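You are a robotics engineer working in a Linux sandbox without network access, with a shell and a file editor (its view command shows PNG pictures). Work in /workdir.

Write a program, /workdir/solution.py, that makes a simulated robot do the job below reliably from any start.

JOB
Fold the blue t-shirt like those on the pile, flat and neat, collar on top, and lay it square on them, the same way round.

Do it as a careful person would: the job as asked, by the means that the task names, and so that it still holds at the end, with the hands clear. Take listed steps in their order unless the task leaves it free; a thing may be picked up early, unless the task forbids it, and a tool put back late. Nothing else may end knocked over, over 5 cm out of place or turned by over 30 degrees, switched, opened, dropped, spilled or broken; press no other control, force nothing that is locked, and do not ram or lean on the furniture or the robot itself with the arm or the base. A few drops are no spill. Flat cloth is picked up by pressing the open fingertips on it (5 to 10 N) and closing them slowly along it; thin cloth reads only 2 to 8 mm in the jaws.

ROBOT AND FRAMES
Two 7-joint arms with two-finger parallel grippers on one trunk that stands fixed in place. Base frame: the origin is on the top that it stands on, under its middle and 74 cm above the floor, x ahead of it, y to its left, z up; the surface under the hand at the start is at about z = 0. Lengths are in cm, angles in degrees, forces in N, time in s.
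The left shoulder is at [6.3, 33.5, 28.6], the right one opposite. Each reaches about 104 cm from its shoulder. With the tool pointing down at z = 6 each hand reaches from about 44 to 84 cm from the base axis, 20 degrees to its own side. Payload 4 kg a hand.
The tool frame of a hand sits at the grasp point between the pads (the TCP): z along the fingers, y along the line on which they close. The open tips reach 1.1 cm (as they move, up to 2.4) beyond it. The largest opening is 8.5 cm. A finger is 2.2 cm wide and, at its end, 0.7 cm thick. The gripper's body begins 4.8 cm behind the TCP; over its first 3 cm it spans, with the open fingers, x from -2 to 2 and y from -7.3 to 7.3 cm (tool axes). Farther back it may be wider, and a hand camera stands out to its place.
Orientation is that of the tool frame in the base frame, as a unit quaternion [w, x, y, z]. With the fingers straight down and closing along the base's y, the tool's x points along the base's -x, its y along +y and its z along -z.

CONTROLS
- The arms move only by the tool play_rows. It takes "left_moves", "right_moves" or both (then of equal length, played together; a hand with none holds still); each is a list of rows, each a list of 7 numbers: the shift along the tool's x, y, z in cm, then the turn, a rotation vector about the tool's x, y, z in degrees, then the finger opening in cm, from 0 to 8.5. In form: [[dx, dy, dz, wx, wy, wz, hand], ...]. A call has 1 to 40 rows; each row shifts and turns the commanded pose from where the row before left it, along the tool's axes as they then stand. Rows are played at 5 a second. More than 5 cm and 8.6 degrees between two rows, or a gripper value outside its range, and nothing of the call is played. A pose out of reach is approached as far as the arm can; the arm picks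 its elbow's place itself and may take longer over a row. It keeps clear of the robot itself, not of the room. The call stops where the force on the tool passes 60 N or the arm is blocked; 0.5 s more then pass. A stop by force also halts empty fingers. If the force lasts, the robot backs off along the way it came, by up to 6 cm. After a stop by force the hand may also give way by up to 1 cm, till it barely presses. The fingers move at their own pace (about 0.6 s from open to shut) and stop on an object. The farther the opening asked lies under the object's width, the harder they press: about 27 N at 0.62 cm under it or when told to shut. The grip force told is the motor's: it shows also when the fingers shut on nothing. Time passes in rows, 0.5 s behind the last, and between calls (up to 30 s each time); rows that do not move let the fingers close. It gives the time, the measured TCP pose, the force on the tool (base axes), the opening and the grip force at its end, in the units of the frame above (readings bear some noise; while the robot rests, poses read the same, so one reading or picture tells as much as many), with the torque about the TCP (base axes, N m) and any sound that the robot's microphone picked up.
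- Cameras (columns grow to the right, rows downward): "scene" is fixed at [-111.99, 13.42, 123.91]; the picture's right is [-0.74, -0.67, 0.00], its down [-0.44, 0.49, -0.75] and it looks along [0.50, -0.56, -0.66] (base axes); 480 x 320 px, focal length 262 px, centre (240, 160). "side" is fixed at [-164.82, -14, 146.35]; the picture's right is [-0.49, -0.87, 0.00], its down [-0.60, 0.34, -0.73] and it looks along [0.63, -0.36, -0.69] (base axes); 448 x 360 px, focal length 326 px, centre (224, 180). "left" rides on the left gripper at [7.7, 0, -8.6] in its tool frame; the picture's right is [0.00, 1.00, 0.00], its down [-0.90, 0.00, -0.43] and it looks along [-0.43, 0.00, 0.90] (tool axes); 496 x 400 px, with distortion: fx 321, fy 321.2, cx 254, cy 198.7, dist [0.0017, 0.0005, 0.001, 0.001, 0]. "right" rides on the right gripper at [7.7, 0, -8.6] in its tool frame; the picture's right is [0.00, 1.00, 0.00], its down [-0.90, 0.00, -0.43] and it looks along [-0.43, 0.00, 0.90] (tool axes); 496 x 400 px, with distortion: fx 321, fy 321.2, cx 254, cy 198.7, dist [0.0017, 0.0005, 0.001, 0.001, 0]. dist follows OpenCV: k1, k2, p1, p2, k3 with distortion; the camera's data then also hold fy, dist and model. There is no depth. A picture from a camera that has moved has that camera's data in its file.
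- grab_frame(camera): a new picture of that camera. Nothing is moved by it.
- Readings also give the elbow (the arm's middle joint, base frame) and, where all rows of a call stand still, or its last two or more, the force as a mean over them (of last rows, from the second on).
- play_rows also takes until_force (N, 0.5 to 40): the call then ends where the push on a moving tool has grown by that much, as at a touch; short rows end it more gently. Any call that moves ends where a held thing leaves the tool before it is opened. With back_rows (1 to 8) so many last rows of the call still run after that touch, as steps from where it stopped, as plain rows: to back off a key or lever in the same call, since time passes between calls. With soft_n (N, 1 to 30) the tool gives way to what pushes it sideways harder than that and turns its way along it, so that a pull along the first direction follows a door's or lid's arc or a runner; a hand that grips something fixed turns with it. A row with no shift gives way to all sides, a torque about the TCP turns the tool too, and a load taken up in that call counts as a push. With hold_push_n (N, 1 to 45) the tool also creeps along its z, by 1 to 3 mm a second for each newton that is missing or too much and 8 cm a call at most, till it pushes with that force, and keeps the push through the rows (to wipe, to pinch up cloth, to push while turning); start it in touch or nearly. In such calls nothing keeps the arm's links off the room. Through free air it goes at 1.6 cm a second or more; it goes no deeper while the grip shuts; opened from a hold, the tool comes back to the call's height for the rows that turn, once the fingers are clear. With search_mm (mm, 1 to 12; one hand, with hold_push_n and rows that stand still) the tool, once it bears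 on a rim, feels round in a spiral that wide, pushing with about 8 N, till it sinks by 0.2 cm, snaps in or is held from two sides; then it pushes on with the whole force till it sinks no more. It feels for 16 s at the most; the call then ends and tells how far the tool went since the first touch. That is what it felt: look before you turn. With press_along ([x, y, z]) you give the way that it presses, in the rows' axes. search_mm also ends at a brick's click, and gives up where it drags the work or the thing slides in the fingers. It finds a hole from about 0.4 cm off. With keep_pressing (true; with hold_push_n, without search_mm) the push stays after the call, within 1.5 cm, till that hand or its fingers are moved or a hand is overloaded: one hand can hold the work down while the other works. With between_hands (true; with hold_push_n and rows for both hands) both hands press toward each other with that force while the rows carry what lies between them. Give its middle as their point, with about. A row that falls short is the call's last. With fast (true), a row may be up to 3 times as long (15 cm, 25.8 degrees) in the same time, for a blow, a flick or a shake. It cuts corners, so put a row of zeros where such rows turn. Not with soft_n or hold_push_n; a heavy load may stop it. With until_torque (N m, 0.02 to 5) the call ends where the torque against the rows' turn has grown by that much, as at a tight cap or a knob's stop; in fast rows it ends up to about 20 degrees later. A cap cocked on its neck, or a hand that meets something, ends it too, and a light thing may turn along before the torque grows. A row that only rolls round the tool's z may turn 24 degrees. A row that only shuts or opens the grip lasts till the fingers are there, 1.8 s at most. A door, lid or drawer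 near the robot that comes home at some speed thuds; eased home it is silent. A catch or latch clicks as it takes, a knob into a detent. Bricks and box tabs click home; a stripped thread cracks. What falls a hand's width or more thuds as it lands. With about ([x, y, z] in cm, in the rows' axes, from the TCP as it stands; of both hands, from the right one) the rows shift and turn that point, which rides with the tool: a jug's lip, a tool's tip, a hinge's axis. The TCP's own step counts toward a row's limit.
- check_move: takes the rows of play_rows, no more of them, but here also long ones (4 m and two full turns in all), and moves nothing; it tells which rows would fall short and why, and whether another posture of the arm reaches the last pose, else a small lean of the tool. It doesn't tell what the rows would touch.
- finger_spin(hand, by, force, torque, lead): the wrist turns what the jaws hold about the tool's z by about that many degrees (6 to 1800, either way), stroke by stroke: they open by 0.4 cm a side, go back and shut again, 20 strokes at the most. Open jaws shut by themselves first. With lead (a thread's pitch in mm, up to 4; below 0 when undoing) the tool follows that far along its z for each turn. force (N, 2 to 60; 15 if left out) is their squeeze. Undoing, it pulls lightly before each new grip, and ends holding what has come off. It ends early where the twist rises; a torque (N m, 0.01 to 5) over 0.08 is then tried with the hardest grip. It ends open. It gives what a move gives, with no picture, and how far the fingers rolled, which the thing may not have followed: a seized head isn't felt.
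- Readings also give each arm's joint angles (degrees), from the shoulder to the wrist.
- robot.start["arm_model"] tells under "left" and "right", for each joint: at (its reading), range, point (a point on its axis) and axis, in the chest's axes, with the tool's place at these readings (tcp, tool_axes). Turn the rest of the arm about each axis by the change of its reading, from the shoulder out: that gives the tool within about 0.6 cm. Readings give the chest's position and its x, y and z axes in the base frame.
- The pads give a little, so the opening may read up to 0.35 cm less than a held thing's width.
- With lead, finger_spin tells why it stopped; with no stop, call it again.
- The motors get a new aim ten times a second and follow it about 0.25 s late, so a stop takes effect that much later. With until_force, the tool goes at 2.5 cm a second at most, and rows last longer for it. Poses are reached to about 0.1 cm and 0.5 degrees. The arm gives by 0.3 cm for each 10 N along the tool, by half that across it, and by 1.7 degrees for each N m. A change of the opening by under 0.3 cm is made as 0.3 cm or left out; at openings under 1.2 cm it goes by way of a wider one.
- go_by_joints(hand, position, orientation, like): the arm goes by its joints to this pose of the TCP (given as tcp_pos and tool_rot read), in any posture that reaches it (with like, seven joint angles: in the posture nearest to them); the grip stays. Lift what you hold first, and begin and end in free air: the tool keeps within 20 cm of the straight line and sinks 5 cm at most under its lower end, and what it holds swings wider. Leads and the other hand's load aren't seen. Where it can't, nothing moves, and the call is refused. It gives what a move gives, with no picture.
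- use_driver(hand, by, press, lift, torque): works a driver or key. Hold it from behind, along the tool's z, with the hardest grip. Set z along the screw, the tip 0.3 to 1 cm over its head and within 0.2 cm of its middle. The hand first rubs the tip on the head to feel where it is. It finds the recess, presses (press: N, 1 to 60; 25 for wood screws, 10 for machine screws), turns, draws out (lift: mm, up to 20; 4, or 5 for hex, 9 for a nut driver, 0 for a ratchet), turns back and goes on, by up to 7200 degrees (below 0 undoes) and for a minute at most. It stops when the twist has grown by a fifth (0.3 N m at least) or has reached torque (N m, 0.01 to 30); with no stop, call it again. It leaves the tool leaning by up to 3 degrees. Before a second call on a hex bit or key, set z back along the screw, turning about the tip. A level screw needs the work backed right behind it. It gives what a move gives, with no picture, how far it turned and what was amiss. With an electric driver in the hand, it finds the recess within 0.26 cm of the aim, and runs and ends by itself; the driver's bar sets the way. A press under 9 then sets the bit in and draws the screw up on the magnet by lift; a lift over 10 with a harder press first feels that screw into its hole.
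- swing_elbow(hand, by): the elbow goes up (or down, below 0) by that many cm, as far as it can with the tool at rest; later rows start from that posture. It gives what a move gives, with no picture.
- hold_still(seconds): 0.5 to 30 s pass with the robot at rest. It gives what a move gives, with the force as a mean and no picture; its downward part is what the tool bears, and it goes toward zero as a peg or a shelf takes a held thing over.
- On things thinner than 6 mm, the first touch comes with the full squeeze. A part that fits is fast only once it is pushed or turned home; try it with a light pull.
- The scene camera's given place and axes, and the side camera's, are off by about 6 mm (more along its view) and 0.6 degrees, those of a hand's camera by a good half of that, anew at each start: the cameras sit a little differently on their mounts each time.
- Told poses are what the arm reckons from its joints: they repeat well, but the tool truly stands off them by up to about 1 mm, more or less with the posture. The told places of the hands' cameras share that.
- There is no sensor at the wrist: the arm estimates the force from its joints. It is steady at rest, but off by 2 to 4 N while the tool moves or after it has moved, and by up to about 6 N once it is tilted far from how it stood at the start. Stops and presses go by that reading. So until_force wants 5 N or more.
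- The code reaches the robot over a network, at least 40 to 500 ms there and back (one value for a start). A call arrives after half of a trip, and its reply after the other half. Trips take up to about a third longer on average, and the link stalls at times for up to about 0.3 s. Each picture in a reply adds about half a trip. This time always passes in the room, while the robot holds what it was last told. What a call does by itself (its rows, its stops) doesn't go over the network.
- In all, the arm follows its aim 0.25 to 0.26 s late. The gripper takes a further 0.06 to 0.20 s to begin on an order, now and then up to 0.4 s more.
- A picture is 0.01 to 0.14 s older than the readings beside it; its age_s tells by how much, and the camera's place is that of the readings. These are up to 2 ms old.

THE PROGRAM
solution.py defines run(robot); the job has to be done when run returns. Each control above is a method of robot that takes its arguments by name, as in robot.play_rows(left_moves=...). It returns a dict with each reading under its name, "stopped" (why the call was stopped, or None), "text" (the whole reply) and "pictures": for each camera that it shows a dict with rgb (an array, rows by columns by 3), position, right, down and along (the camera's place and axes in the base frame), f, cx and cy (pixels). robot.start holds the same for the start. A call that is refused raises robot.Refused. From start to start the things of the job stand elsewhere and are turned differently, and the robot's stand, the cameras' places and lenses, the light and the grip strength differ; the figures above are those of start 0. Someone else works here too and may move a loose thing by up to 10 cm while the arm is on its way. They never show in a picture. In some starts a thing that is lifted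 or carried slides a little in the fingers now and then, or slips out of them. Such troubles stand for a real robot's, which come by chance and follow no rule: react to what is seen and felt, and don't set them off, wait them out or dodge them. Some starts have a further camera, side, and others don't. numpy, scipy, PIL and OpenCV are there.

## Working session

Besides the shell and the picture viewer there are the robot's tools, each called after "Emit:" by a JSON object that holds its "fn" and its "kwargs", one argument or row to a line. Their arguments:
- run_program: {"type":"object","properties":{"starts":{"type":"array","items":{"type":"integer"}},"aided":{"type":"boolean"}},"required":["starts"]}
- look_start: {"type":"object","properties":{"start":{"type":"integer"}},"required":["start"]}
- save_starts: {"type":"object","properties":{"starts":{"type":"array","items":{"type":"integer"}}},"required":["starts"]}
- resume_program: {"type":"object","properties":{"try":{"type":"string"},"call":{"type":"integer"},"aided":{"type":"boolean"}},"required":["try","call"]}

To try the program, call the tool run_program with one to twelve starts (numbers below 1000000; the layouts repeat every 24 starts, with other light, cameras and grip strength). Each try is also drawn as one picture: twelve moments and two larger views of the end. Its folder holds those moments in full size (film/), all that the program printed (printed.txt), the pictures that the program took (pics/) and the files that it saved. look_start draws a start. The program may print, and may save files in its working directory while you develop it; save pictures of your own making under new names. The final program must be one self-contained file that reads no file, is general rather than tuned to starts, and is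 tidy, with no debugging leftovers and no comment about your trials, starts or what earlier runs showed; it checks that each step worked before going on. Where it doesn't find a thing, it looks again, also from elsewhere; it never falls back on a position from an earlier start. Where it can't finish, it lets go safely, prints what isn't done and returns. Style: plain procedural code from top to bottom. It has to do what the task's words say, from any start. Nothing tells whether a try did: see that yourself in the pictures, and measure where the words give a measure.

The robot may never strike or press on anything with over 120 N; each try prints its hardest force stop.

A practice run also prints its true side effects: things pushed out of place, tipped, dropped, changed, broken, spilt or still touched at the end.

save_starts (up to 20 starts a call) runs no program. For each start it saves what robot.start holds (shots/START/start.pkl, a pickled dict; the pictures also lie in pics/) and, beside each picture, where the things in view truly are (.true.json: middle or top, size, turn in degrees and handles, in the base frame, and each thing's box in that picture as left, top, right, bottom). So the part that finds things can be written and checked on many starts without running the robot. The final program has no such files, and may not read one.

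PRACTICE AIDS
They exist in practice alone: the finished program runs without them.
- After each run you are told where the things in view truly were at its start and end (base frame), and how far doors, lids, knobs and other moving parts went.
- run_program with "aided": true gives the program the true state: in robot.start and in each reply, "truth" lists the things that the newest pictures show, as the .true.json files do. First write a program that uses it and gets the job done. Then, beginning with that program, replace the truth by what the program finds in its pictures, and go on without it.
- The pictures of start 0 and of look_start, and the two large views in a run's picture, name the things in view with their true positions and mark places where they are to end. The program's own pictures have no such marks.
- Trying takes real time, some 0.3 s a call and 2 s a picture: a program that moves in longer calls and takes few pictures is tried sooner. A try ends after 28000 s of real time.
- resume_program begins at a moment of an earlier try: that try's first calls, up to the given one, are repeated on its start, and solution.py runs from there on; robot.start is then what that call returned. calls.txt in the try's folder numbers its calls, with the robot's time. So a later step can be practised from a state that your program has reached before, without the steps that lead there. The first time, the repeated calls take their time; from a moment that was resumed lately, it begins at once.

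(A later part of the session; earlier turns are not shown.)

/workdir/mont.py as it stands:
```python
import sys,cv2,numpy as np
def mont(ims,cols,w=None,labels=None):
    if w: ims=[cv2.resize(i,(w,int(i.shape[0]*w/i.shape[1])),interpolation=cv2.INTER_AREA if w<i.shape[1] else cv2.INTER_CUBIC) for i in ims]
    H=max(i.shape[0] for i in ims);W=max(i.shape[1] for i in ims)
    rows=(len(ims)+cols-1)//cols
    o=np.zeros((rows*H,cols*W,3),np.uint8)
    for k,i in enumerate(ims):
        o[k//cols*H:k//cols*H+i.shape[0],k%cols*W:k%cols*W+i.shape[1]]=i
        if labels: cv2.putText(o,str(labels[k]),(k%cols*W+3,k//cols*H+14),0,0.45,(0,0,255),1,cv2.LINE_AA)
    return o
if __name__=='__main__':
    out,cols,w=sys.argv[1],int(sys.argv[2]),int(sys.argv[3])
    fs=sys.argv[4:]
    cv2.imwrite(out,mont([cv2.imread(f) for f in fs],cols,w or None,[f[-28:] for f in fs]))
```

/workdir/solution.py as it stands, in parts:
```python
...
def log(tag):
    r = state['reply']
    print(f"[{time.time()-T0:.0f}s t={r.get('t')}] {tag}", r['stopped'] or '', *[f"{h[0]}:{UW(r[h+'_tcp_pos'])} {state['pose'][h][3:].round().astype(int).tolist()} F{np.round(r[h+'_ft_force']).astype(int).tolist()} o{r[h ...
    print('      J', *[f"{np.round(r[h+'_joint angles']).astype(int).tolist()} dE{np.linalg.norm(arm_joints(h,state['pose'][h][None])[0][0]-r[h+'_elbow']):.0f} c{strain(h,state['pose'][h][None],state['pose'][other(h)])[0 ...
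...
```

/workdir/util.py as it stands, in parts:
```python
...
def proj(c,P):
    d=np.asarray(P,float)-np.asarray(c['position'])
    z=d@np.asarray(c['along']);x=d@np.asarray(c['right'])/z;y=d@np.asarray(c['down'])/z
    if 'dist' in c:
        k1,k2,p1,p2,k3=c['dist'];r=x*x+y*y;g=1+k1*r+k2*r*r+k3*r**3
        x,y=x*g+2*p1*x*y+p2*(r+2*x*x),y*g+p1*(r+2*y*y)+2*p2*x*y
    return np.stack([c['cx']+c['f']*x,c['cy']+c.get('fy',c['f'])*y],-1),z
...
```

Emit:
{"fn": "run_program", "kwargs": {
  "starts": [70008,70009,70010,70011,70015,70017,70018,70021,70025,70027,70028,70030],
  "aided": true
}}

```text
start 70008: the program ran to its end; ended at 81 s after 44 calls; force stops 0; side effects: none; picture: runs/074_start70008/film.png
truly, at the start (base frame, cm): blue t-shirt middle [32.8, -20.2, 3.3], its own corners (two of the hem, then the upper outer ends) [[40.0, -40.8, 0.2], [12.1, -16.6, 0.2], [34.7, -7.3, 0.1], [42.3, -17.0, 0.1]], the middle of its top edge [35.7, -17.9, 7.3], 25% lying open; folded blue t-shirt middle [53.4, -58.2, 2.9], turned -44.0 degrees; folded blue t-shirt middle [54.3, -56.6, 0.9], turned -46.0 degrees
truly, at the end (base frame, cm): blue t-shirt middle [37.6, -16.1, 3.5], its own corners (two of the hem, then the upper outer ends) [[50.8, -12.1, 2.6], [34.0, -26.3, 8.4], [34.6, -7.3, 0.1], [43.7, -16.8, 0.1]], the middle of its top edge [37.3, -7.1, 3.6], 15% lying open; duster middle [-10.6, -12.3, 1.7], its own corners [[-10.7, -4.7, 0.1], [-3.1, -5.6, 1.1], [-14.5, -18.3, 0.1], [-21.3, -11.6, 0.1]], 24% lying open
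EXC Trouble("a place is out of the arms' reach")

start 70009: the program ran to its end; ended at 118 s after 49 calls; force stops 0; side effects: none; picture: runs/074_start70009/film.png
truly, at the start (base frame, cm): blue t-shirt middle [29.4, -17.0, 3.3], its own corners (two of the hem, then the upper outer ends) [[14.9, -33.3, 0.2], [22.5, 2.8, 0.2], [41.6, -12.4, 0.1], [36.8, -23.8, 0.1]], the middle of its top edge [32.8, -18.4, 7.3], 25% lying open; folded blue t-shirt middle [19.8, -57.8, 2.9], turned -93.0 degrees; folded blue t-shirt middle [21.5, -57.9, 0.9], turned -96.0 degrees
truly, at the end (base frame, cm): blue t-shirt middle [44.3, 4.1, 2.4], its own corners (two of the hem, then the upper outer ends) [[47.8, -7.4, 0.2], [19.8, -24.9, 0.2], [45.2, 20.3, 6.3], [37.6, 6.7, 0.5]], the middle of its top edge [50.3, 23.0, 0.2], 29% lying open; folded blue t-shirt middle [19.8, -57.8, 2.9], turned -93.0 degrees; folded blue t-shirt middle [21.5, -57.9, 0.9], turned -96.0 degrees; duster middle [3.8, 18.8, 1.7], its own corners [[9.1, 24.2, 0.1], [13.8, 18.2, 1.1], [-3.2, 17.3, 0.1], [-3.2, 26.9, 0.1]], 24% lying open
EXC Trouble("the hem's corner that slipped was not found again")

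start 70010: the program ran to its end; ended at 76 s after 34 calls; force stops 0; side effects: none; picture: runs/074_start70010/film.png
truly, at the start (base frame, cm): blue t-shirt middle [38.8, -23.8, 3.3], its own corners (two of the hem, then the upper outer ends) [[45.1, -44.6, 0.2], [18.3, -19.2, 0.2], [41.3, -11.0, 0.1], [48.4, -21.0, 0.1]], the middle of its top edge [41.8, -21.6, 7.3], 25% lying open; folded blue t-shirt middle [55.9, -61.8, 2.9], turned -46.0 degrees; folded blue t-shirt middle [56.9, -60.5, 0.9], turned -49.0 degrees
truly, at the end (base frame, cm): blue t-shirt middle [43.8, -13.6, 4.4], its own corners (two of the hem, then the upper outer ends) [[44.1, -21.0, 5.4], [40.7, -24.1, 1.7], [41.2, -10.9, 0.1], [48.6, -21.1, 0.1]], the middle of its top edge [43.9, -9.5, 2.2], 11% lying open
EXC FellShort('an elbow would meet the wall')

start 70011: the program ran to its end; ended at 115 s after 48 calls; force stops 0; side effects: none; picture: runs/074_start70011/film.png
truly, at the start (base frame, cm): blue t-shirt middle [30.5, -18.6, 3.3], its own corners (two of the hem, then the upper outer ends) [[19.4, -37.3, 0.2], [20.0, -0.4, 0.2], [41.6, -11.8, 0.1], [39.1, -23.8, 0.1]], the middle of its top edge [34.2, -19.4, 7.3], 25% lying open; folded blue t-shirt middle [16.7, -58.9, 2.9], turned -89.0 degrees; folded blue t-shirt middle [18.4, -58.4, 0.9], turned -91.0 degrees; yellow plug middle [29.2, -86.0, 0.6], turned -90.0 degrees
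truly, at the end (base frame, cm): blue t-shirt middle [43.7, -9.3, 1.8], its own corners (two of the hem, then the upper outer ends) [[22.7, 22.6, 1.0], [42.3, 1.6, 0.1], [41.5, -19.6, 1.3], [50.9, -18.1, 1.6]], the middle of its top edge [49.5, -13.2, 0.6], 29% lying open; duster middle [3.8, 18.8, 1.7], its own corners [[9.1, 24.2, 0.1], [13.8, 18.2, 1.1], [-3.2, 17.3, 0.1], [-3.2, 26.9, 0.1]], 24% lying open
EXC Trouble("the hem's corner that slipped was not found again")

start 70015: the program ran to its end; ended at 134 s after 83 calls; force stops 0; side effects: none; picture: runs/074_start70015/film.png
truly, at the start (base frame, cm): blue t-shirt middle [17.1, -7.5, 3.3], its own corners (two of the hem, then the upper outer ends) [[25.9, -27.4, 0.2], [-3.8, -5.5, 0.2], [18.0, 5.5, 0.1], [26.3, -3.5, 0.1]], the middle of its top edge [19.8, -4.9, 7.3], 24% lying open; folded blue t-shirt middle [38.0, -44.7, 2.9], turned -44.0 degrees; folded blue t-shirt middle [38.9, -43.2, 0.9], turned -47.0 degrees; yellow lead middle [60.8, -64.5, 0.2]; yellow plug middle [67.3, -54.3, 0.6], turned -45.0 degrees; yellow plug middle [71.0, -58.0, 0.6], turned -45.0 degrees; blue lead middle [69.1, -72.9, 0.2]; blue plug middle [75.6, -62.7, 0.5], turned -45.0 degrees; blue plug middle [79.3, -66.3, 0.6], turned -45.0 degrees
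truly, at the end (base frame, cm): blue t-shirt middle [60.1, -19.1, 4.3], its own corners (two of the hem, then the upper outer ends) [[65.8, -19.1, 4.7], [56.1, -24.8, 11.3], [55.1, -16.0, 3.3], [73.3, -18.7, 0.1]], the middle of its top edge [53.2, -15.1, 0.3], 13% lying open; folded blue t-shirt middle [38.0, -44.7, 2.9], turned -44.0 degrees; folded blue t-shirt middle [38.9, -43.2, 0.9], turned -47.0 degrees; yellow plug middle [67.3, -54.3, 0.6], turned -45.0 degrees; duster middle [-24.8, 1.9, 1.7], its own corners [[-24.8, 9.4, 0.1], [-17.3, 8.5, 1.1], [-28.6, -4.2, 0.1], [-35.4, 2.6, 0.1]], 24% lying open
EXC Trouble("a place is out of the arms' reach")

start 70017: the program ran to its end; ended at 64 s after 30 calls; force stops 0; side effects: works tee is still touched; picture: runs/074_start70017/film.png
truly, at the start (base frame, cm): blue t-shirt middle [36.0, -23.1, 3.3], its own corners (two of the hem, then the upper outer ends) [[41.5, -44.2, 0.2], [15.7, -17.7, 0.2], [39.0, -10.4, 0.1], [45.7, -20.7, 0.1]], the middle of its top edge [39.1, -21.0, 7.3], 25% lying open; folded blue t-shirt middle [57.9, -60.2, 2.9], turned -44.0 degrees; folded blue t-shirt middle [58.7, -58.6, 0.9], turned -46.0 degrees
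truly, at the end (base frame, cm): blue t-shirt middle [35.5, 7.8, 23.6], its own corners (two of the hem, then the upper outer ends) [[38.0, 8.8, 69.6], [40.1, 2.2, 23.0], [39.5, 9.2, 0.1], [32.6, 13.7, 13.0]], the middle of its top edge [28.4, 10.1, 0.5], 6% lying open
EXC Refused('row 1 steps farther than a row can; nothing moved')

start 70018: the program ran to its end; ended at 129 s after 46 calls; force stops 0; side effects: none; picture: runs/074_start70018/film.png
truly, at the start (base frame, cm): blue t-shirt middle [28.7, -14.5, 3.3], its own corners (two of the hem, then the upper outer ends) [[19.0, -34.0, 0.2], [16.9, 2.9, 0.2], [39.3, -6.9, 0.1], [37.6, -19.1, 0.1]], the middle of its top edge [32.4, -15.0, 7.3], 25% lying open; folded blue t-shirt middle [17.7, -59.1, 2.9], turned -90.0 degrees; folded blue t-shirt middle [19.4, -58.8, 0.9], turned -93.0 degrees
truly, at the end (base frame, cm): blue t-shirt middle [44.1, 3.1, 2.2], its own corners (two of the hem, then the upper outer ends) [[47.3, -7.6, 0.2], [18.7, -24.7, 0.4], [42.7, 19.3, 4.7], [39.2, -1.0, 0.1]], the middle of its top edge [49.1, 24.4, 0.2], 30% lying open; folded blue t-shirt middle [17.7, -59.1, 2.9], turned -90.0 degrees; folded blue t-shirt middle [19.4, -58.8, 0.9], turned -93.0 degrees; duster middle [3.8, 18.8, 1.7], its own corners [[9.1, 24.2, 0.1], [13.8, 18.2, 1.1], [-3.2, 17.3, 0.1], [-3.2, 26.9, 0.1]], 24% lying open
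EXC Trouble("the hem's corner that slipped was not found again")

start 70021: the program ran to its end; ended at 105 s after 81 calls; force stops 0; side effects: none; picture: runs/074_start70021/film.png
truly, at the start (base frame, cm): blue t-shirt middle [33.7, -20.2, 3.3], its own corners (two of the hem, then the upper outer ends) [[38.4, -41.5, 0.2], [13.6, -14.1, 0.2], [37.1, -7.6, 0.1], [43.5, -18.2, 0.1]], the middle of its top edge [36.9, -18.2, 7.3], 25% lying open; folded blue t-shirt middle [57.5, -53.9, 2.9], turned -45.0 degrees; folded blue t-shirt middle [58.5, -52.5, 0.9], turned -48.0 degrees
truly, at the end (base frame, cm): blue t-shirt middle [37.2, -15.4, 3.2], its own corners (two of the hem, then the upper outer ends) [[51.5, -11.2, 1.3], [20.3, -16.9, 0.2], [37.1, -7.7, 0.1], [44.7, -18.2, 0.1]], the middle of its top edge [42.5, -7.8, 4.1], 16% lying open; duster middle [-10.6, -12.3, 1.7], its own corners [[-10.7, -4.7, 0.1], [-3.1, -5.6, 1.1], [-14.5, -18.3, 0.1], [-21.3, -11.6, 0.1]], 24% lying open
EXC Trouble("a place is out of the arms' reach")

start 70025: the program ran to its end; ended at 100 s after 44 calls; force stops 0; side effects: none; picture: runs/074_start70025/film.png
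truly, at the start (base frame, cm): blue t-shirt middle [26.2, -13.7, 3.3], its own corners (two of the hem, then the upper outer ends) [[17.3, -33.6, 0.2], [13.6, 3.1, 0.2], [36.4, -5.6, 0.1], [35.3, -17.9, 0.1]], the middle of its top edge [29.9, -14.0, 7.3], 25% lying open; folded blue t-shirt middle [18.3, -58.6, 2.9], turned -89.0 degrees; folded blue t-shirt middle [20.0, -58.2, 0.9], turned -92.0 degrees
truly, at the end (base frame, cm): blue t-shirt middle [32.3, -2.7, 1.2], its own corners (two of the hem, then the upper outer ends) [[15.3, 20.1, 1.8], [13.1, -23.4, 1.2], [44.1, -25.0, 0.1], [46.3, 22.2, 0.9]], the middle of its top edge [58.2, -3.8, 0.2], 64% lying open; folded blue t-shirt middle [18.3, -58.6, 2.9], turned -89.0 degrees

start 70027: the program ran to its end; ended at 89 s after 38 calls; force stops 0; side effects: none; picture: runs/074_start70027/film.png
truly, at the start (base frame, cm): blue t-shirt middle [31.8, -23.2, 3.3], its own corners (two of the hem, then the upper outer ends) [[37.6, -44.2, 0.2], [11.5, -18.0, 0.2], [34.7, -10.5, 0.1], [41.6, -20.6, 0.1]], the middle of its top edge [34.9, -21.1, 7.3], 25% lying open; folded blue t-shirt middle [56.0, -54.7, 2.9], turned -45.0 degrees; folded blue t-shirt middle [56.9, -53.3, 0.9], turned -48.0 degrees
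truly, at the end (base frame, cm): blue t-shirt middle [30.5, -16.0, 0.9], its own corners (two of the hem, then the upper outer ends) [[5.3, -11.7, 2.2], [37.9, -43.7, 0.9], [54.2, -22.6, 0.1], [20.0, 5.6, 0.1]], the middle of its top edge [48.5, 4.9, 0.2], 63% lying open; folded blue t-shirt middle [56.0, -54.7, 2.9], turned -45.0 degrees; folded blue t-shirt middle [56.9, -53.3, 0.9], turned -48.0 degrees

start 70028: the program ran to its end; ended at 109 s after 47 calls; force stops 0; side effects: none; picture: runs/074_start70028/film.png
truly, at the start (base frame, cm): blue t-shirt middle [31.1, -18.5, 3.3], its own corners (two of the hem, then the upper outer ends) [[20.0, -37.2, 0.2], [20.6, -0.3, 0.2], [42.2, -11.7, 0.1], [39.7, -23.7, 0.1]], the middle of its top edge [34.8, -19.2, 7.3], 25% lying open; folded blue t-shirt middle [17.3, -59.6, 2.9], turned -89.0 degrees; folded blue t-shirt middle [19.0, -59.1, 0.9], turned -91.0 degrees; yellow plug middle [29.2, -86.0, 0.6], turned -90.0 degrees
truly, at the end (base frame, cm): blue t-shirt middle [42.6, -9.7, 2.0], its own corners (two of the hem, then the upper outer ends) [[22.1, 21.8, 0.5], [42.4, 5.1, 0.2], [41.5, -21.3, 1.1], [46.2, -19.1, 2.7]], the middle of its top edge [46.5, -17.5, 0.4], 31% lying open; duster middle [3.8, 18.8, 1.7], its own corners [[9.1, 24.2, 0.1], [13.8, 18.2, 1.1], [-3.2, 17.3, 0.1], [-3.2, 26.9, 0.1]], 24% lying open
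EXC Trouble("the hem's corner that slipped was not found again")

start 70030: the program ran to its end; ended at 96 s after 37 calls; force stops 0; side effects: none; picture: runs/074_start70030/film.png
truly, at the start (base frame, cm): blue t-shirt middle [33.7, -20.2, 3.3], its own corners (two of the hem, then the upper outer ends) [[39.1, -41.3, 0.2], [13.4, -14.8, 0.2], [36.7, -7.5, 0.1], [43.4, -17.8, 0.1]], the middle of its top edge [36.8, -18.1, 7.3], 25% lying open; folded blue t-shirt middle [53.4, -58.2, 2.9], turned -44.0 degrees; folded blue t-shirt middle [54.3, -56.6, 0.9], turned -46.0 degrees
truly, at the end (base frame, cm): blue t-shirt middle [32.9, -17.4, 1.1], its own corners (two of the hem, then the upper outer ends) [[6.3, -12.5, 0.9], [38.7, -43.1, 3.0], [51.3, -23.8, 0.1], [26.4, 2.9, 0.1]], the middle of its top edge [51.8, 2.9, 0.2], 59% lying open; folded blue t-shirt middle [53.4, -58.2, 2.9], turned -44.0 degrees
```

```bash
cd /workdir; cp sol_068.py solution.py; for s in 70009 70011 70018 70025 70028; do echo == $s; grep -E "flaps|true lost|\* shirt" runs/074_start$s/log.txt | cut -c1-330; done; python3 - <<E
from util import *
import glob,re,pickle
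ims=[];names=[]
for s in (70009,70011,70018,70028,70025):
    L=open(f'runs/074_start{s}/log.txt').read().split('\n');n=0
    for l in L:
        m=re.match(r'   cam (\d+)',l)
        if m:n=int(m.group(1))
        m=re.match(r'   true lost \[.*?\] (\[.*\])',l)
        if m:
            cam=pickle.load(open(f'runs/074_start{s}/cam{n:02d}.pkl','rb'))[0]
            im=np.ascontiguousarray(cam['rgb'][...,::-1]);uv=proj(cam,np.array(eval(m.group(1))))[0]
            im=np.clip(im*1.4,0,255).astype(np.uint8)
            cv2.circle(im,(int(uv[0]),int(uv[1])),12,(0,0,255),1);ims.append(im);names.append(f'{s} {n}')
cv2.imwrite('v/b.png',mont(ims,4,None,names))
E
```

```text
== 70009
   * flaps [[[64.1, 29.6], 32.89, 98.03, 0.87]] held [34.5, 44.0] yaw 266.06
   true lost [49.1, 28.5, 0.2] [36.4, -8.8, 0.2]
   * flaps [[[66.6, 29.3], 35.22, 100.43, 0.81]] held [34.6, 44.0] yaw 216.06
   true lost [54.8, 24.8, 0.1] [40.1, -3.1, 0.1]
   * flaps [[[66.5, 29.5], 35.22, 105.03, 0.84]] held [34.4, 44.1] yaw 316.06
   true lost [50.5, 17.1, 0.2] [47.8, -7.4, 0.2]
== 70011
   * flaps [] held [77.8, 44.1] yaw 288.11
   true lost [56.5, 14.6, 0.1] [50.0, -2.1, 0.1]
   * flaps [] held [77.7, 44.1] yaw 338.11
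   true lost [58.5, 21.3, 0.2] [43.3, -0.1, 0.2]
   * flaps [] held [77.9, 44.0] yaw 238.11
   true lost [60.2, 22.3, 0.1] [42.3, 1.6, 0.1]
== 70018
   * flaps [[[53.4, 6.1], 41.93, 99.15, 0.56]] held [35.6, 44.1] yaw 254.34
   true lost [50.7, 15.9, 0.2] [49.0, -8.0, 0.2]
   * flaps [] held [35.6, 44.0] yaw 204.34
   true lost [53.6, 29.4, 0.2] [35.5, -5.1, 0.2]
   * flaps [[[78.8, 27.5], 46.34, 85.05, 0.34]] held [35.5, 44.1] yaw 304.34
   true lost [51.1, 17.6, 0.2] [47.3, -7.6, 0.2]
== 70025
   * flaps [[[59.1, 8.6], 39.75, 94.33, 0.47]] held [77.1, 44.1] yaw 240.58
   true lost [59.0, 10.0, 0.2] [54.9, 0.7, 0.2]
   * shirt ('F', [56.1, 1.3], -0.4)
== 70028
   * flaps [[[49.3, 27.0], 33.35, 95.87, 0.49]] held [78.0, 44.1] yaw 288.84
   true lost [60.0, 21.2, 0.2] [43.7, 0.1, 0.2]
   * flaps [[[47.3, 27.7], 34.9, 84.06, 0.5]] held [78.2, 44.0] yaw 338.84
   true lost [60.5, 25.9, 0.1] [39.0, 0.6, 0.1]
   * flaps [[[46.2, 29.2], 35.18, 93.65, 0.67]] held [78.2, 43.9] yaw 238.84
   true lost [65.0, 22.5, 0.2] [42.4, 5.1, 0.2]
```

View /workdir/v/b.png

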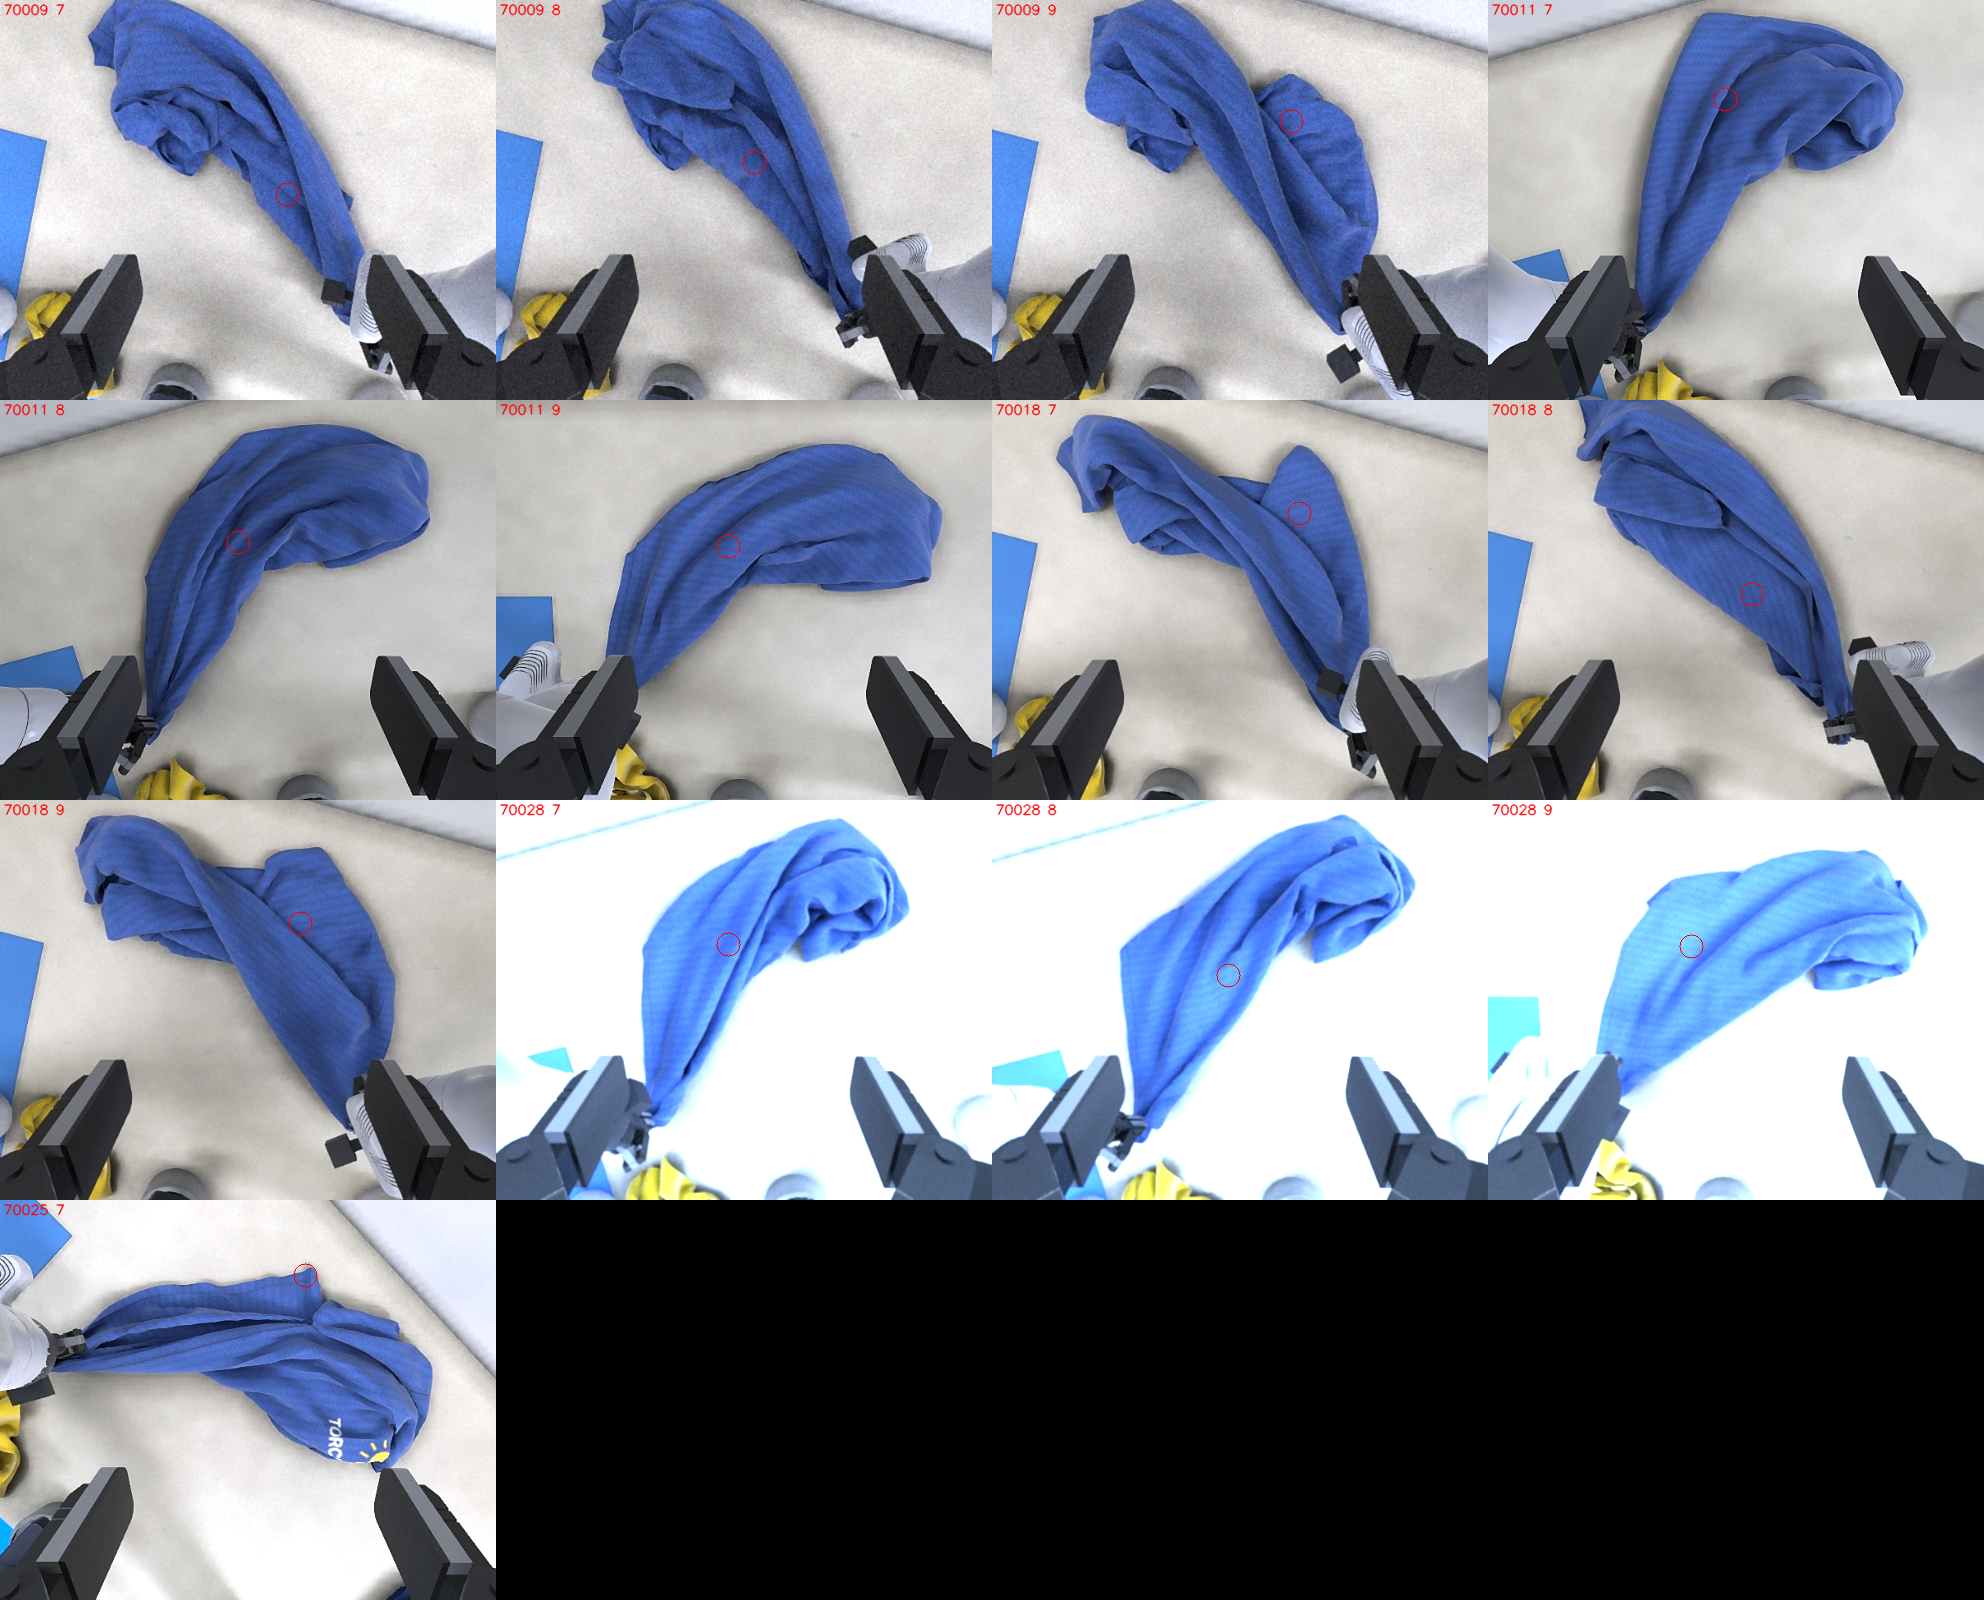

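```bash
cd /workdir && for s in 70008 70010 70017 70021 70015; do echo == $s; grep -v "^      J" runs/074_start$s/log.txt | awk '/o8.5[0-9]? r:.*o0\.[1-9]|o0\.[1-9][0-9]? r:.*o8/{c++} {a[NR]=$0} /Traceback/{e=NR} END{for(i=1;i<=NR;i++) if(a[i]~/wait  l/) w=i; for(i=w;i<w+11&&i<e;i++) print a[i]}' | cut -c1-290; done
```

```text
== 70008
[182s t=46.0] wait  l:[33.0, 37.3, 13.9] [-30, -45, 30] F[1, -2, 0] o0.28 r:[54.3, 47.3, 2.8] [-24, -14, 210] F[2, -1, 8] o0.32
[244s t=51.2] play  l:[45.8, 9.9, 38.2] [0, 0, 53] F[1, -2, 1] o0.28 r:[38.9, 44.5, 38.0] [0, -15, 293] F[0, 0, 1] o0.32
[265s t=53.0] play  l:[45.7, 9.9, 39.3] [0, 0, 53] F[-1, -1, -1] o8.52 r:[39.0, 44.5, 38.0] [0, -15, 293] F[0, 0, 1] o0.32
[289s t=55.5] play  l:[69.7, 42.5, 43.8] [-10, -3, 45] F[1, 0, 0] o8.52 r:[39.0, 44.5, 38.0] [0, -15, 293] F[0, 0, 1] o0.32
[303s t=57.0] play  l:[71.7, 50.1, 44.6] [-1, -8, 43] F[2, 0, 0] o8.52 r:[39.0, 44.5, 38.0] [0, -15, 293] F[0, 0, 1] o0.32
[316s t=58.3] play  l:[73.2, 53.3, 45.1] [14, -13, 43] F[2, 1, 0] o8.52 r:[39.0, 44.5, 38.0] [0, -15, 293] F[0, 0, 1] o0.32 left hand out of reach, approached as far as the arm can: row 2 (row 2: the arm would meet the robot's body; short by 0.4 cm and 2.0 degrees)
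[326s t=59.3] play  l:[73.2, 53.2, 45.1] [14, -13, 43] F[2, 1, 0] o8.52 r:[39.0, 44.5, 38.0] [0, -15, 293] F[0, 0, 1] o0.32 left hand out of reach, approached as far as the arm can: row 1 (row 1: the arm would meet the robot's body; short by 4.7 cm and 4.0 degrees)
[336s t=60.4] play  l:[73.2, 53.2, 45.1] [14, -13, 43] F[2, 1, 0] o8.52 r:[39.0, 44.5, 38.0] [0, -15, 293] F[0, 0, 1] o0.32 left hand out of reach, approached as far as the arm can: row 1 (row 1: the arm would meet the robot's body; short by 8.4 cm and 5.0 degrees)
[347s t=61.4] play  l:[73.3, 53.3, 45.1] [14, -13, 43] F[3, 1, 0] o8.52 r:[39.0, 44.5, 38.0] [0, -15, 293] F[0, 0, 1] o0.32 left hand out of reach, approached as far as the arm can: row 1 (row 1: the arm would meet the robot's body; short by 7.8 cm and 8.0 degrees)
[356s t=62.5] play  l:[73.3, 53.3, 45.1] [14, -13, 43] F[3, 1, 0] o8.52 r:[39.0, 44.5, 38.0] [0, -15, 293] F[0, 0, 1] o0.32 left hand out of reach, approached as far as the arm can: row 1 (row 1: the arm would meet the robot's body; short by 6.5 cm and 7.0 degrees)
[356s t=62.5] short  l:[73.3, 53.3, 45.1] [14, -13, 43] F[3, 1, 0] o8.52 r:[39.0, 44.5, 38.0] [0, -15, 293] F[0, 0, 1] o0.32 left hand out of reach, approached as far as the arm can: row 1 (row 1: the arm would meet the robot's body; short by 6.5 cm and 7.0 degrees)
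== 70010
[204s t=44.8] wait  l:[38.1, 25.7, 17.4] [-15, -15, 75] F[-2, -1, -2] o0.32 r:[52.1, 43.9, 2.8] [-22, -4, 190] F[0, 0, 6] o0.35
[266s t=49.7] play  l:[54.5, 9.7, 38.3] [15, 0, 72] F[0, 2, -2] o0.32 r:[38.3, 41.1, 38.1] [-15, 0, 292] F[-4, 0, 0] o0.35
[298s t=52.3] play  l:[54.4, 9.7, 38.2] [15, 0, 72] F[0, 1, -2] o0.32 r:[38.5, 41.2, 39.1] [-15, 0, 292] F[-2, -1, 0] o8.48
[325s t=55.1] play  l:[54.4, 9.7, 38.2] [15, 0, 72] F[0, 1, -2] o0.32 r:[9.6, 25.7, 47.3] [21, 9, 202] F[-2, -1, 1] o8.48
   plan left [693, 667, 453, 653, 674, 685, 682, 688, 726, 730, 739, 776, 435, 134, 115, 85, 96, 35, 1, 22, 33] worst [50.1, 14.0, 47.2] [ 15. -15. -73.]
[361s t=58.8] play  l:[48.4, 15.7, 43.1] [60, -20, -73] F[4, 1, -5] o0.32 r:[9.5, 25.7, 47.3] [21, 9, 202] F[-2, -1, 1] o8.48
[394s t=62.0] posture  l:[48.4, 15.7, 43.1] [60, -20, -73] F[4, 1, -4] o0.32 r:[9.5, 25.7, 47.2] [21, 9, 202] F[-2, -1, 1] o8.48
[421s t=64.9] play stopped in row 5 (left hand): the arm was blocked (upper arm on something outside); the commanded pose is now the measured one l:[45.1, 19.4, 47.1] [34, -29, -74] F[4, 1, -3] o0.32 r:[9.6, 25.7, 47.2] [21, 9, 202] F[-1, 0, 1] o8.48
A move was stopped in row 5 (left hand): the arm was blocked (upper arm on something outside); the commanded pose is now the measured one
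[429s t=66.0] swing left  l:[45.1, 19.4, 47.1] [34, -29, -74] F[4, 1, -3] o0.32 r:[9.6, 25.7, 47.2] [21, 9, 202] F[-1, 0, 1] o8.48 left hand out of reach, approached as far as the arm can: row 1
[437s t=67.1] swing left  l:[45.1, 19.4, 47.1] [34, -29, -74] F[4, 1, -3] o0.32 r:[9.6, 25.7, 47.2] [21, 9, 202] F[-1, 0, 1] o8.48 left hand out of reach, approached as far as the arm can: row 1
== 70017
[181s t=41.0] wait  l:[35.7, 31.6, 15.8] [-30, -30, 30] F[-1, -3, 0] o0.32 r:[55.0, 45.6, 2.8] [-21, -8, 200] F[2, -2, 7] o0.32
[291s t=50.1] play  l:[70.3, 14.8, 73.1] [60, 0, 152] F[4, -3, -2] o0.28 r:[27.0, 15.1, 72.9] [60, 15, 337] F[-2, 1, -3] o0.28
[319s t=52.5] play  l:[70.4, 14.7, 73.1] [60, 0, 153] F[2, -2, -2] o0.28 r:[26.8, 15.2, 73.9] [60, 15, 337] F[0, 0, -1] o8.49
[356s t=57.0] play  l:[70.4, 14.7, 73.1] [60, 0, 153] F[2, -3, -1] o0.28 r:[10.3, 49.7, 47.4] [-1, -10, 262] F[1, 1, -1] o8.49
   plan left [493, 642, 441, 637, 657, 669, 665, 674, 712, 716, 726, 765, 428, 131, 105, 83, 99, 39, 0, 16, 40] worst [50.8, 14.0, 47.2] [ 15. -15. -73.]
[397s t=62.0] play  l:[64.1, 16.5, 69.1] [46, 37, 40] F[3, 0, -1] o0.28 r:[10.3, 49.7, 47.4] [-1, -10, 262] F[0, 2, -1] o8.49 left hand out of reach, approached as far as the arm can: row 9 (row 9: joint 6 at its end (1 is at the shoulder); short by 1.0 cm and 17.0 degrees)
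[403s t=62.9] swing left  l:[64.1, 16.5, 69.1] [46, 37, 40] F[3, 0, -1] o0.28 r:[10.3, 49.7, 47.4] [-1, -10, 262] F[0, 2, -1] o8.49 left hand out of reach, approached as far as the arm can: row 1
Traceback (most recent call last):
  File "solution.py", line 1220, in spread_shirt
    spread_out(grasps, centre)
    ~~~~~~~~~~^^^^^^^^^^^^^^^^
== 70021
[174s t=38.6] wait  l:[36.1, 31.4, 15.8] [-14, -30, 45] F[1, -2, 0] o0.39 r:[54.3, 44.2, 2.8] [-24, -8, 200] F[4, 0, 7] o0.76
[227s t=42.6] play  l:[41.3, 12.8, 30.9] [0, 0, 41] F[1, -2, 0] o0.39 r:[46.3, 45.9, 30.8] [0, -15, 271] F[2, 0, -1] o0.31
[246s t=44.1] play  l:[41.2, 12.8, 31.9] [0, 0, 41] F[0, 0, -1] o8.51 r:[46.3, 45.9, 30.8] [0, -15, 271] F[2, 0, -1] o0.31
[281s t=47.9] play  l:[68.0, 53.3, 41.9] [17, -31, 32] F[2, -3, -2] o8.51 r:[46.3, 45.9, 30.8] [0, -15, 271] F[2, 0, -1] o0.31 left hand out of reach, approached as far as the arm can: row 12 (row 12: the arm would meet the robot's body; short by 1.9 cm and 6.0 degrees)
[289s t=48.7] play  l:[68.0, 53.2, 41.9] [17, -31, 32] F[2, -3, -2] o8.51 r:[46.3, 45.9, 30.8] [0, -15, 271] F[2, 0, -1] o0.31 left hand out of reach, approached as far as the arm can: row 1 (row 1: the arm would meet the robot's body; short by 1.9 cm and 6.0 degrees)
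[320s t=51.9] play  l:[71.2, 54.7, 42.7] [14, -30, 31] F[1, -4, 0] o8.51 r:[46.3, 45.9, 30.8] [0, -15, 271] F[2, 0, -1] o0.31 left hand out of reach, approached as far as the arm can: row 1 (row 1: the arm would meet the robot's body; short by 1.2 cm and 1.0 degrees)
[328s t=52.8] swing left  l:[71.2, 54.6, 42.7] [14, -30, 31] F[1, -4, 0] o8.51 r:[46.3, 45.9, 30.8] [0, -15, 271] F[2, 0, 0] o0.31 left hand out of reach, approached as far as the arm can: row 1
[336s t=53.7] swing left  l:[71.2, 54.6, 42.7] [14, -30, 31] F[1, -4, 0] o8.51 r:[46.3, 45.9, 30.8] [0, -15, 271] F[2, 0, -1] o0.31 left hand out of reach, approached as far as the arm can: row 1
[337s t=53.7] refused  l:[71.2, 54.6, 42.7] [14, -30, 31] F[1, -4, 0] o8.51 r:[46.3, 45.9, 30.8] [0, -15, 271] F[2, 0, -1] o0.31 left hand out of reach, approached as far as the arm can: row 1
[346s t=54.6] swing left  l:[71.2, 54.6, 42.6] [14, -30, 31] F[1, -4, 0] o8.51 r:[46.3, 45.9, 30.8] [0, -15, 271] F[2, 0, 0] o0.31 left hand out of reach, approached as far as the arm can: row 1
[353s t=55.4] play  l:[71.3, 54.7, 42.6] [14, -30, 31] F[1, -4, 1] o8.51 r:[46.3, 45.9, 30.8] [0, -15, 271] F[2, 0, 0] o0.31 left hand out of reach, approached as far as the arm can: row 1 (row 1: the arm would meet the robot's body; short by 4.1 cm and 6.0 degrees)
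== 70015
[553s t=64.6] wait  l:[28.2, 37.3, 14.2] [-30, -30, 55] F[2, -1, -3] o0.32 r:[41.8, 48.3, 2.8] [-16, -20, 230] F[2, 0, 6] o0.4
   plan left [0, 0, 0, 0, 0, 0, 0, 0, 0, 0, 0, 0, 0, 0, 3, 14] worst [45.7, 14.4, 73.2] [ 60.   0. 174.]
[647s t=74.0] play  l:[45.5, 14.5, 73.4] [60, 0, 174] F[1, -3, -3] o0.28 r:[2.4, 14.9, 72.7] [60, 15, 334] F[-2, 1, -3] o0.36
[661s t=75.7] play  l:[45.5, 14.5, 74.3] [60, 0, 174] F[-2, 0, -3] o8.52 r:[2.3, 14.9, 72.8] [60, 15, 334] F[1, 0, -2] o0.36
[687s t=79.8] play  l:[47.1, 51.0, 55.4] [15, -33, 122] F[0, 0, -2] o8.52 r:[2.3, 14.9, 72.6] [60, 15, 334] F[1, 0, -2] o0.36 left hand out of reach, approached as far as the arm can: row 13 (row 13: the arm would meet the robot's body; short by 1.8 cm and 6.0 degrees)
[691s t=80.6] play  l:[47.1, 51.0, 55.4] [15, -33, 122] F[0, 0, -2] o8.52 r:[2.3, 14.9, 72.6] [60, 15, 334] F[1, 0, -2] o0.36 left hand out of reach, approached as far as the arm can: row 1 (row 1: the arm would meet the robot's body; short by 1.8 cm and 6.0 degrees)
[695s t=81.5] play  l:[47.1, 51.0, 55.4] [15, -33, 122] F[0, 0, -2] o8.52 r:[2.3, 14.9, 72.6] [60, 15, 334] F[1, 0, -2] o0.36 left hand out of reach, approached as far as the arm can: row 1 (row 1: the arm would meet the robot's body; short by 3.4 cm and 8.0 degrees)
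[698s t=82.3] play  l:[47.1, 51.0, 55.4] [15, -33, 122] F[0, 0, -2] o8.52 r:[2.3, 14.9, 72.6] [60, 15, 334] F[1, 0, -2] o0.36 left hand out of reach, approached as far as the arm can: row 1 (row 1: the arm would meet the robot's body; short by 5.7 cm and 11.0 degrees)
[713s t=86.0] play  l:[50.3, 50.9, 54.0] [14, -29, 118] F[1, -1, -1] o8.52 r:[2.3, 14.9, 72.6] [60, 15, 334] F[1, 0, -2] o0.36 left hand out of reach, approached as far as the arm can: row 1 (row 1: the arm would meet the robot's body; short by 2.3 cm and 4.0 degrees)
[717s t=86.9] swing left  l:[50.3, 50.9, 54.0] [14, -29, 118] F[0, -1, -1] o8.52 r:[2.3, 14.9, 72.6] [60, 15, 334] F[1, 0, -2] o0.36 left hand out of reach, approached as far as the arm can: row 1
[720s t=87.8] swing left  l:[50.3, 50.9, 54.0] [14, -29, 118] F[0, -1, -2] o8.52 r:[2.3, 14.9, 72.6] [60, 15, 334] F[1, 0, -2] o0.36 left hand out of reach, approached as far as the arm can: row 1
```

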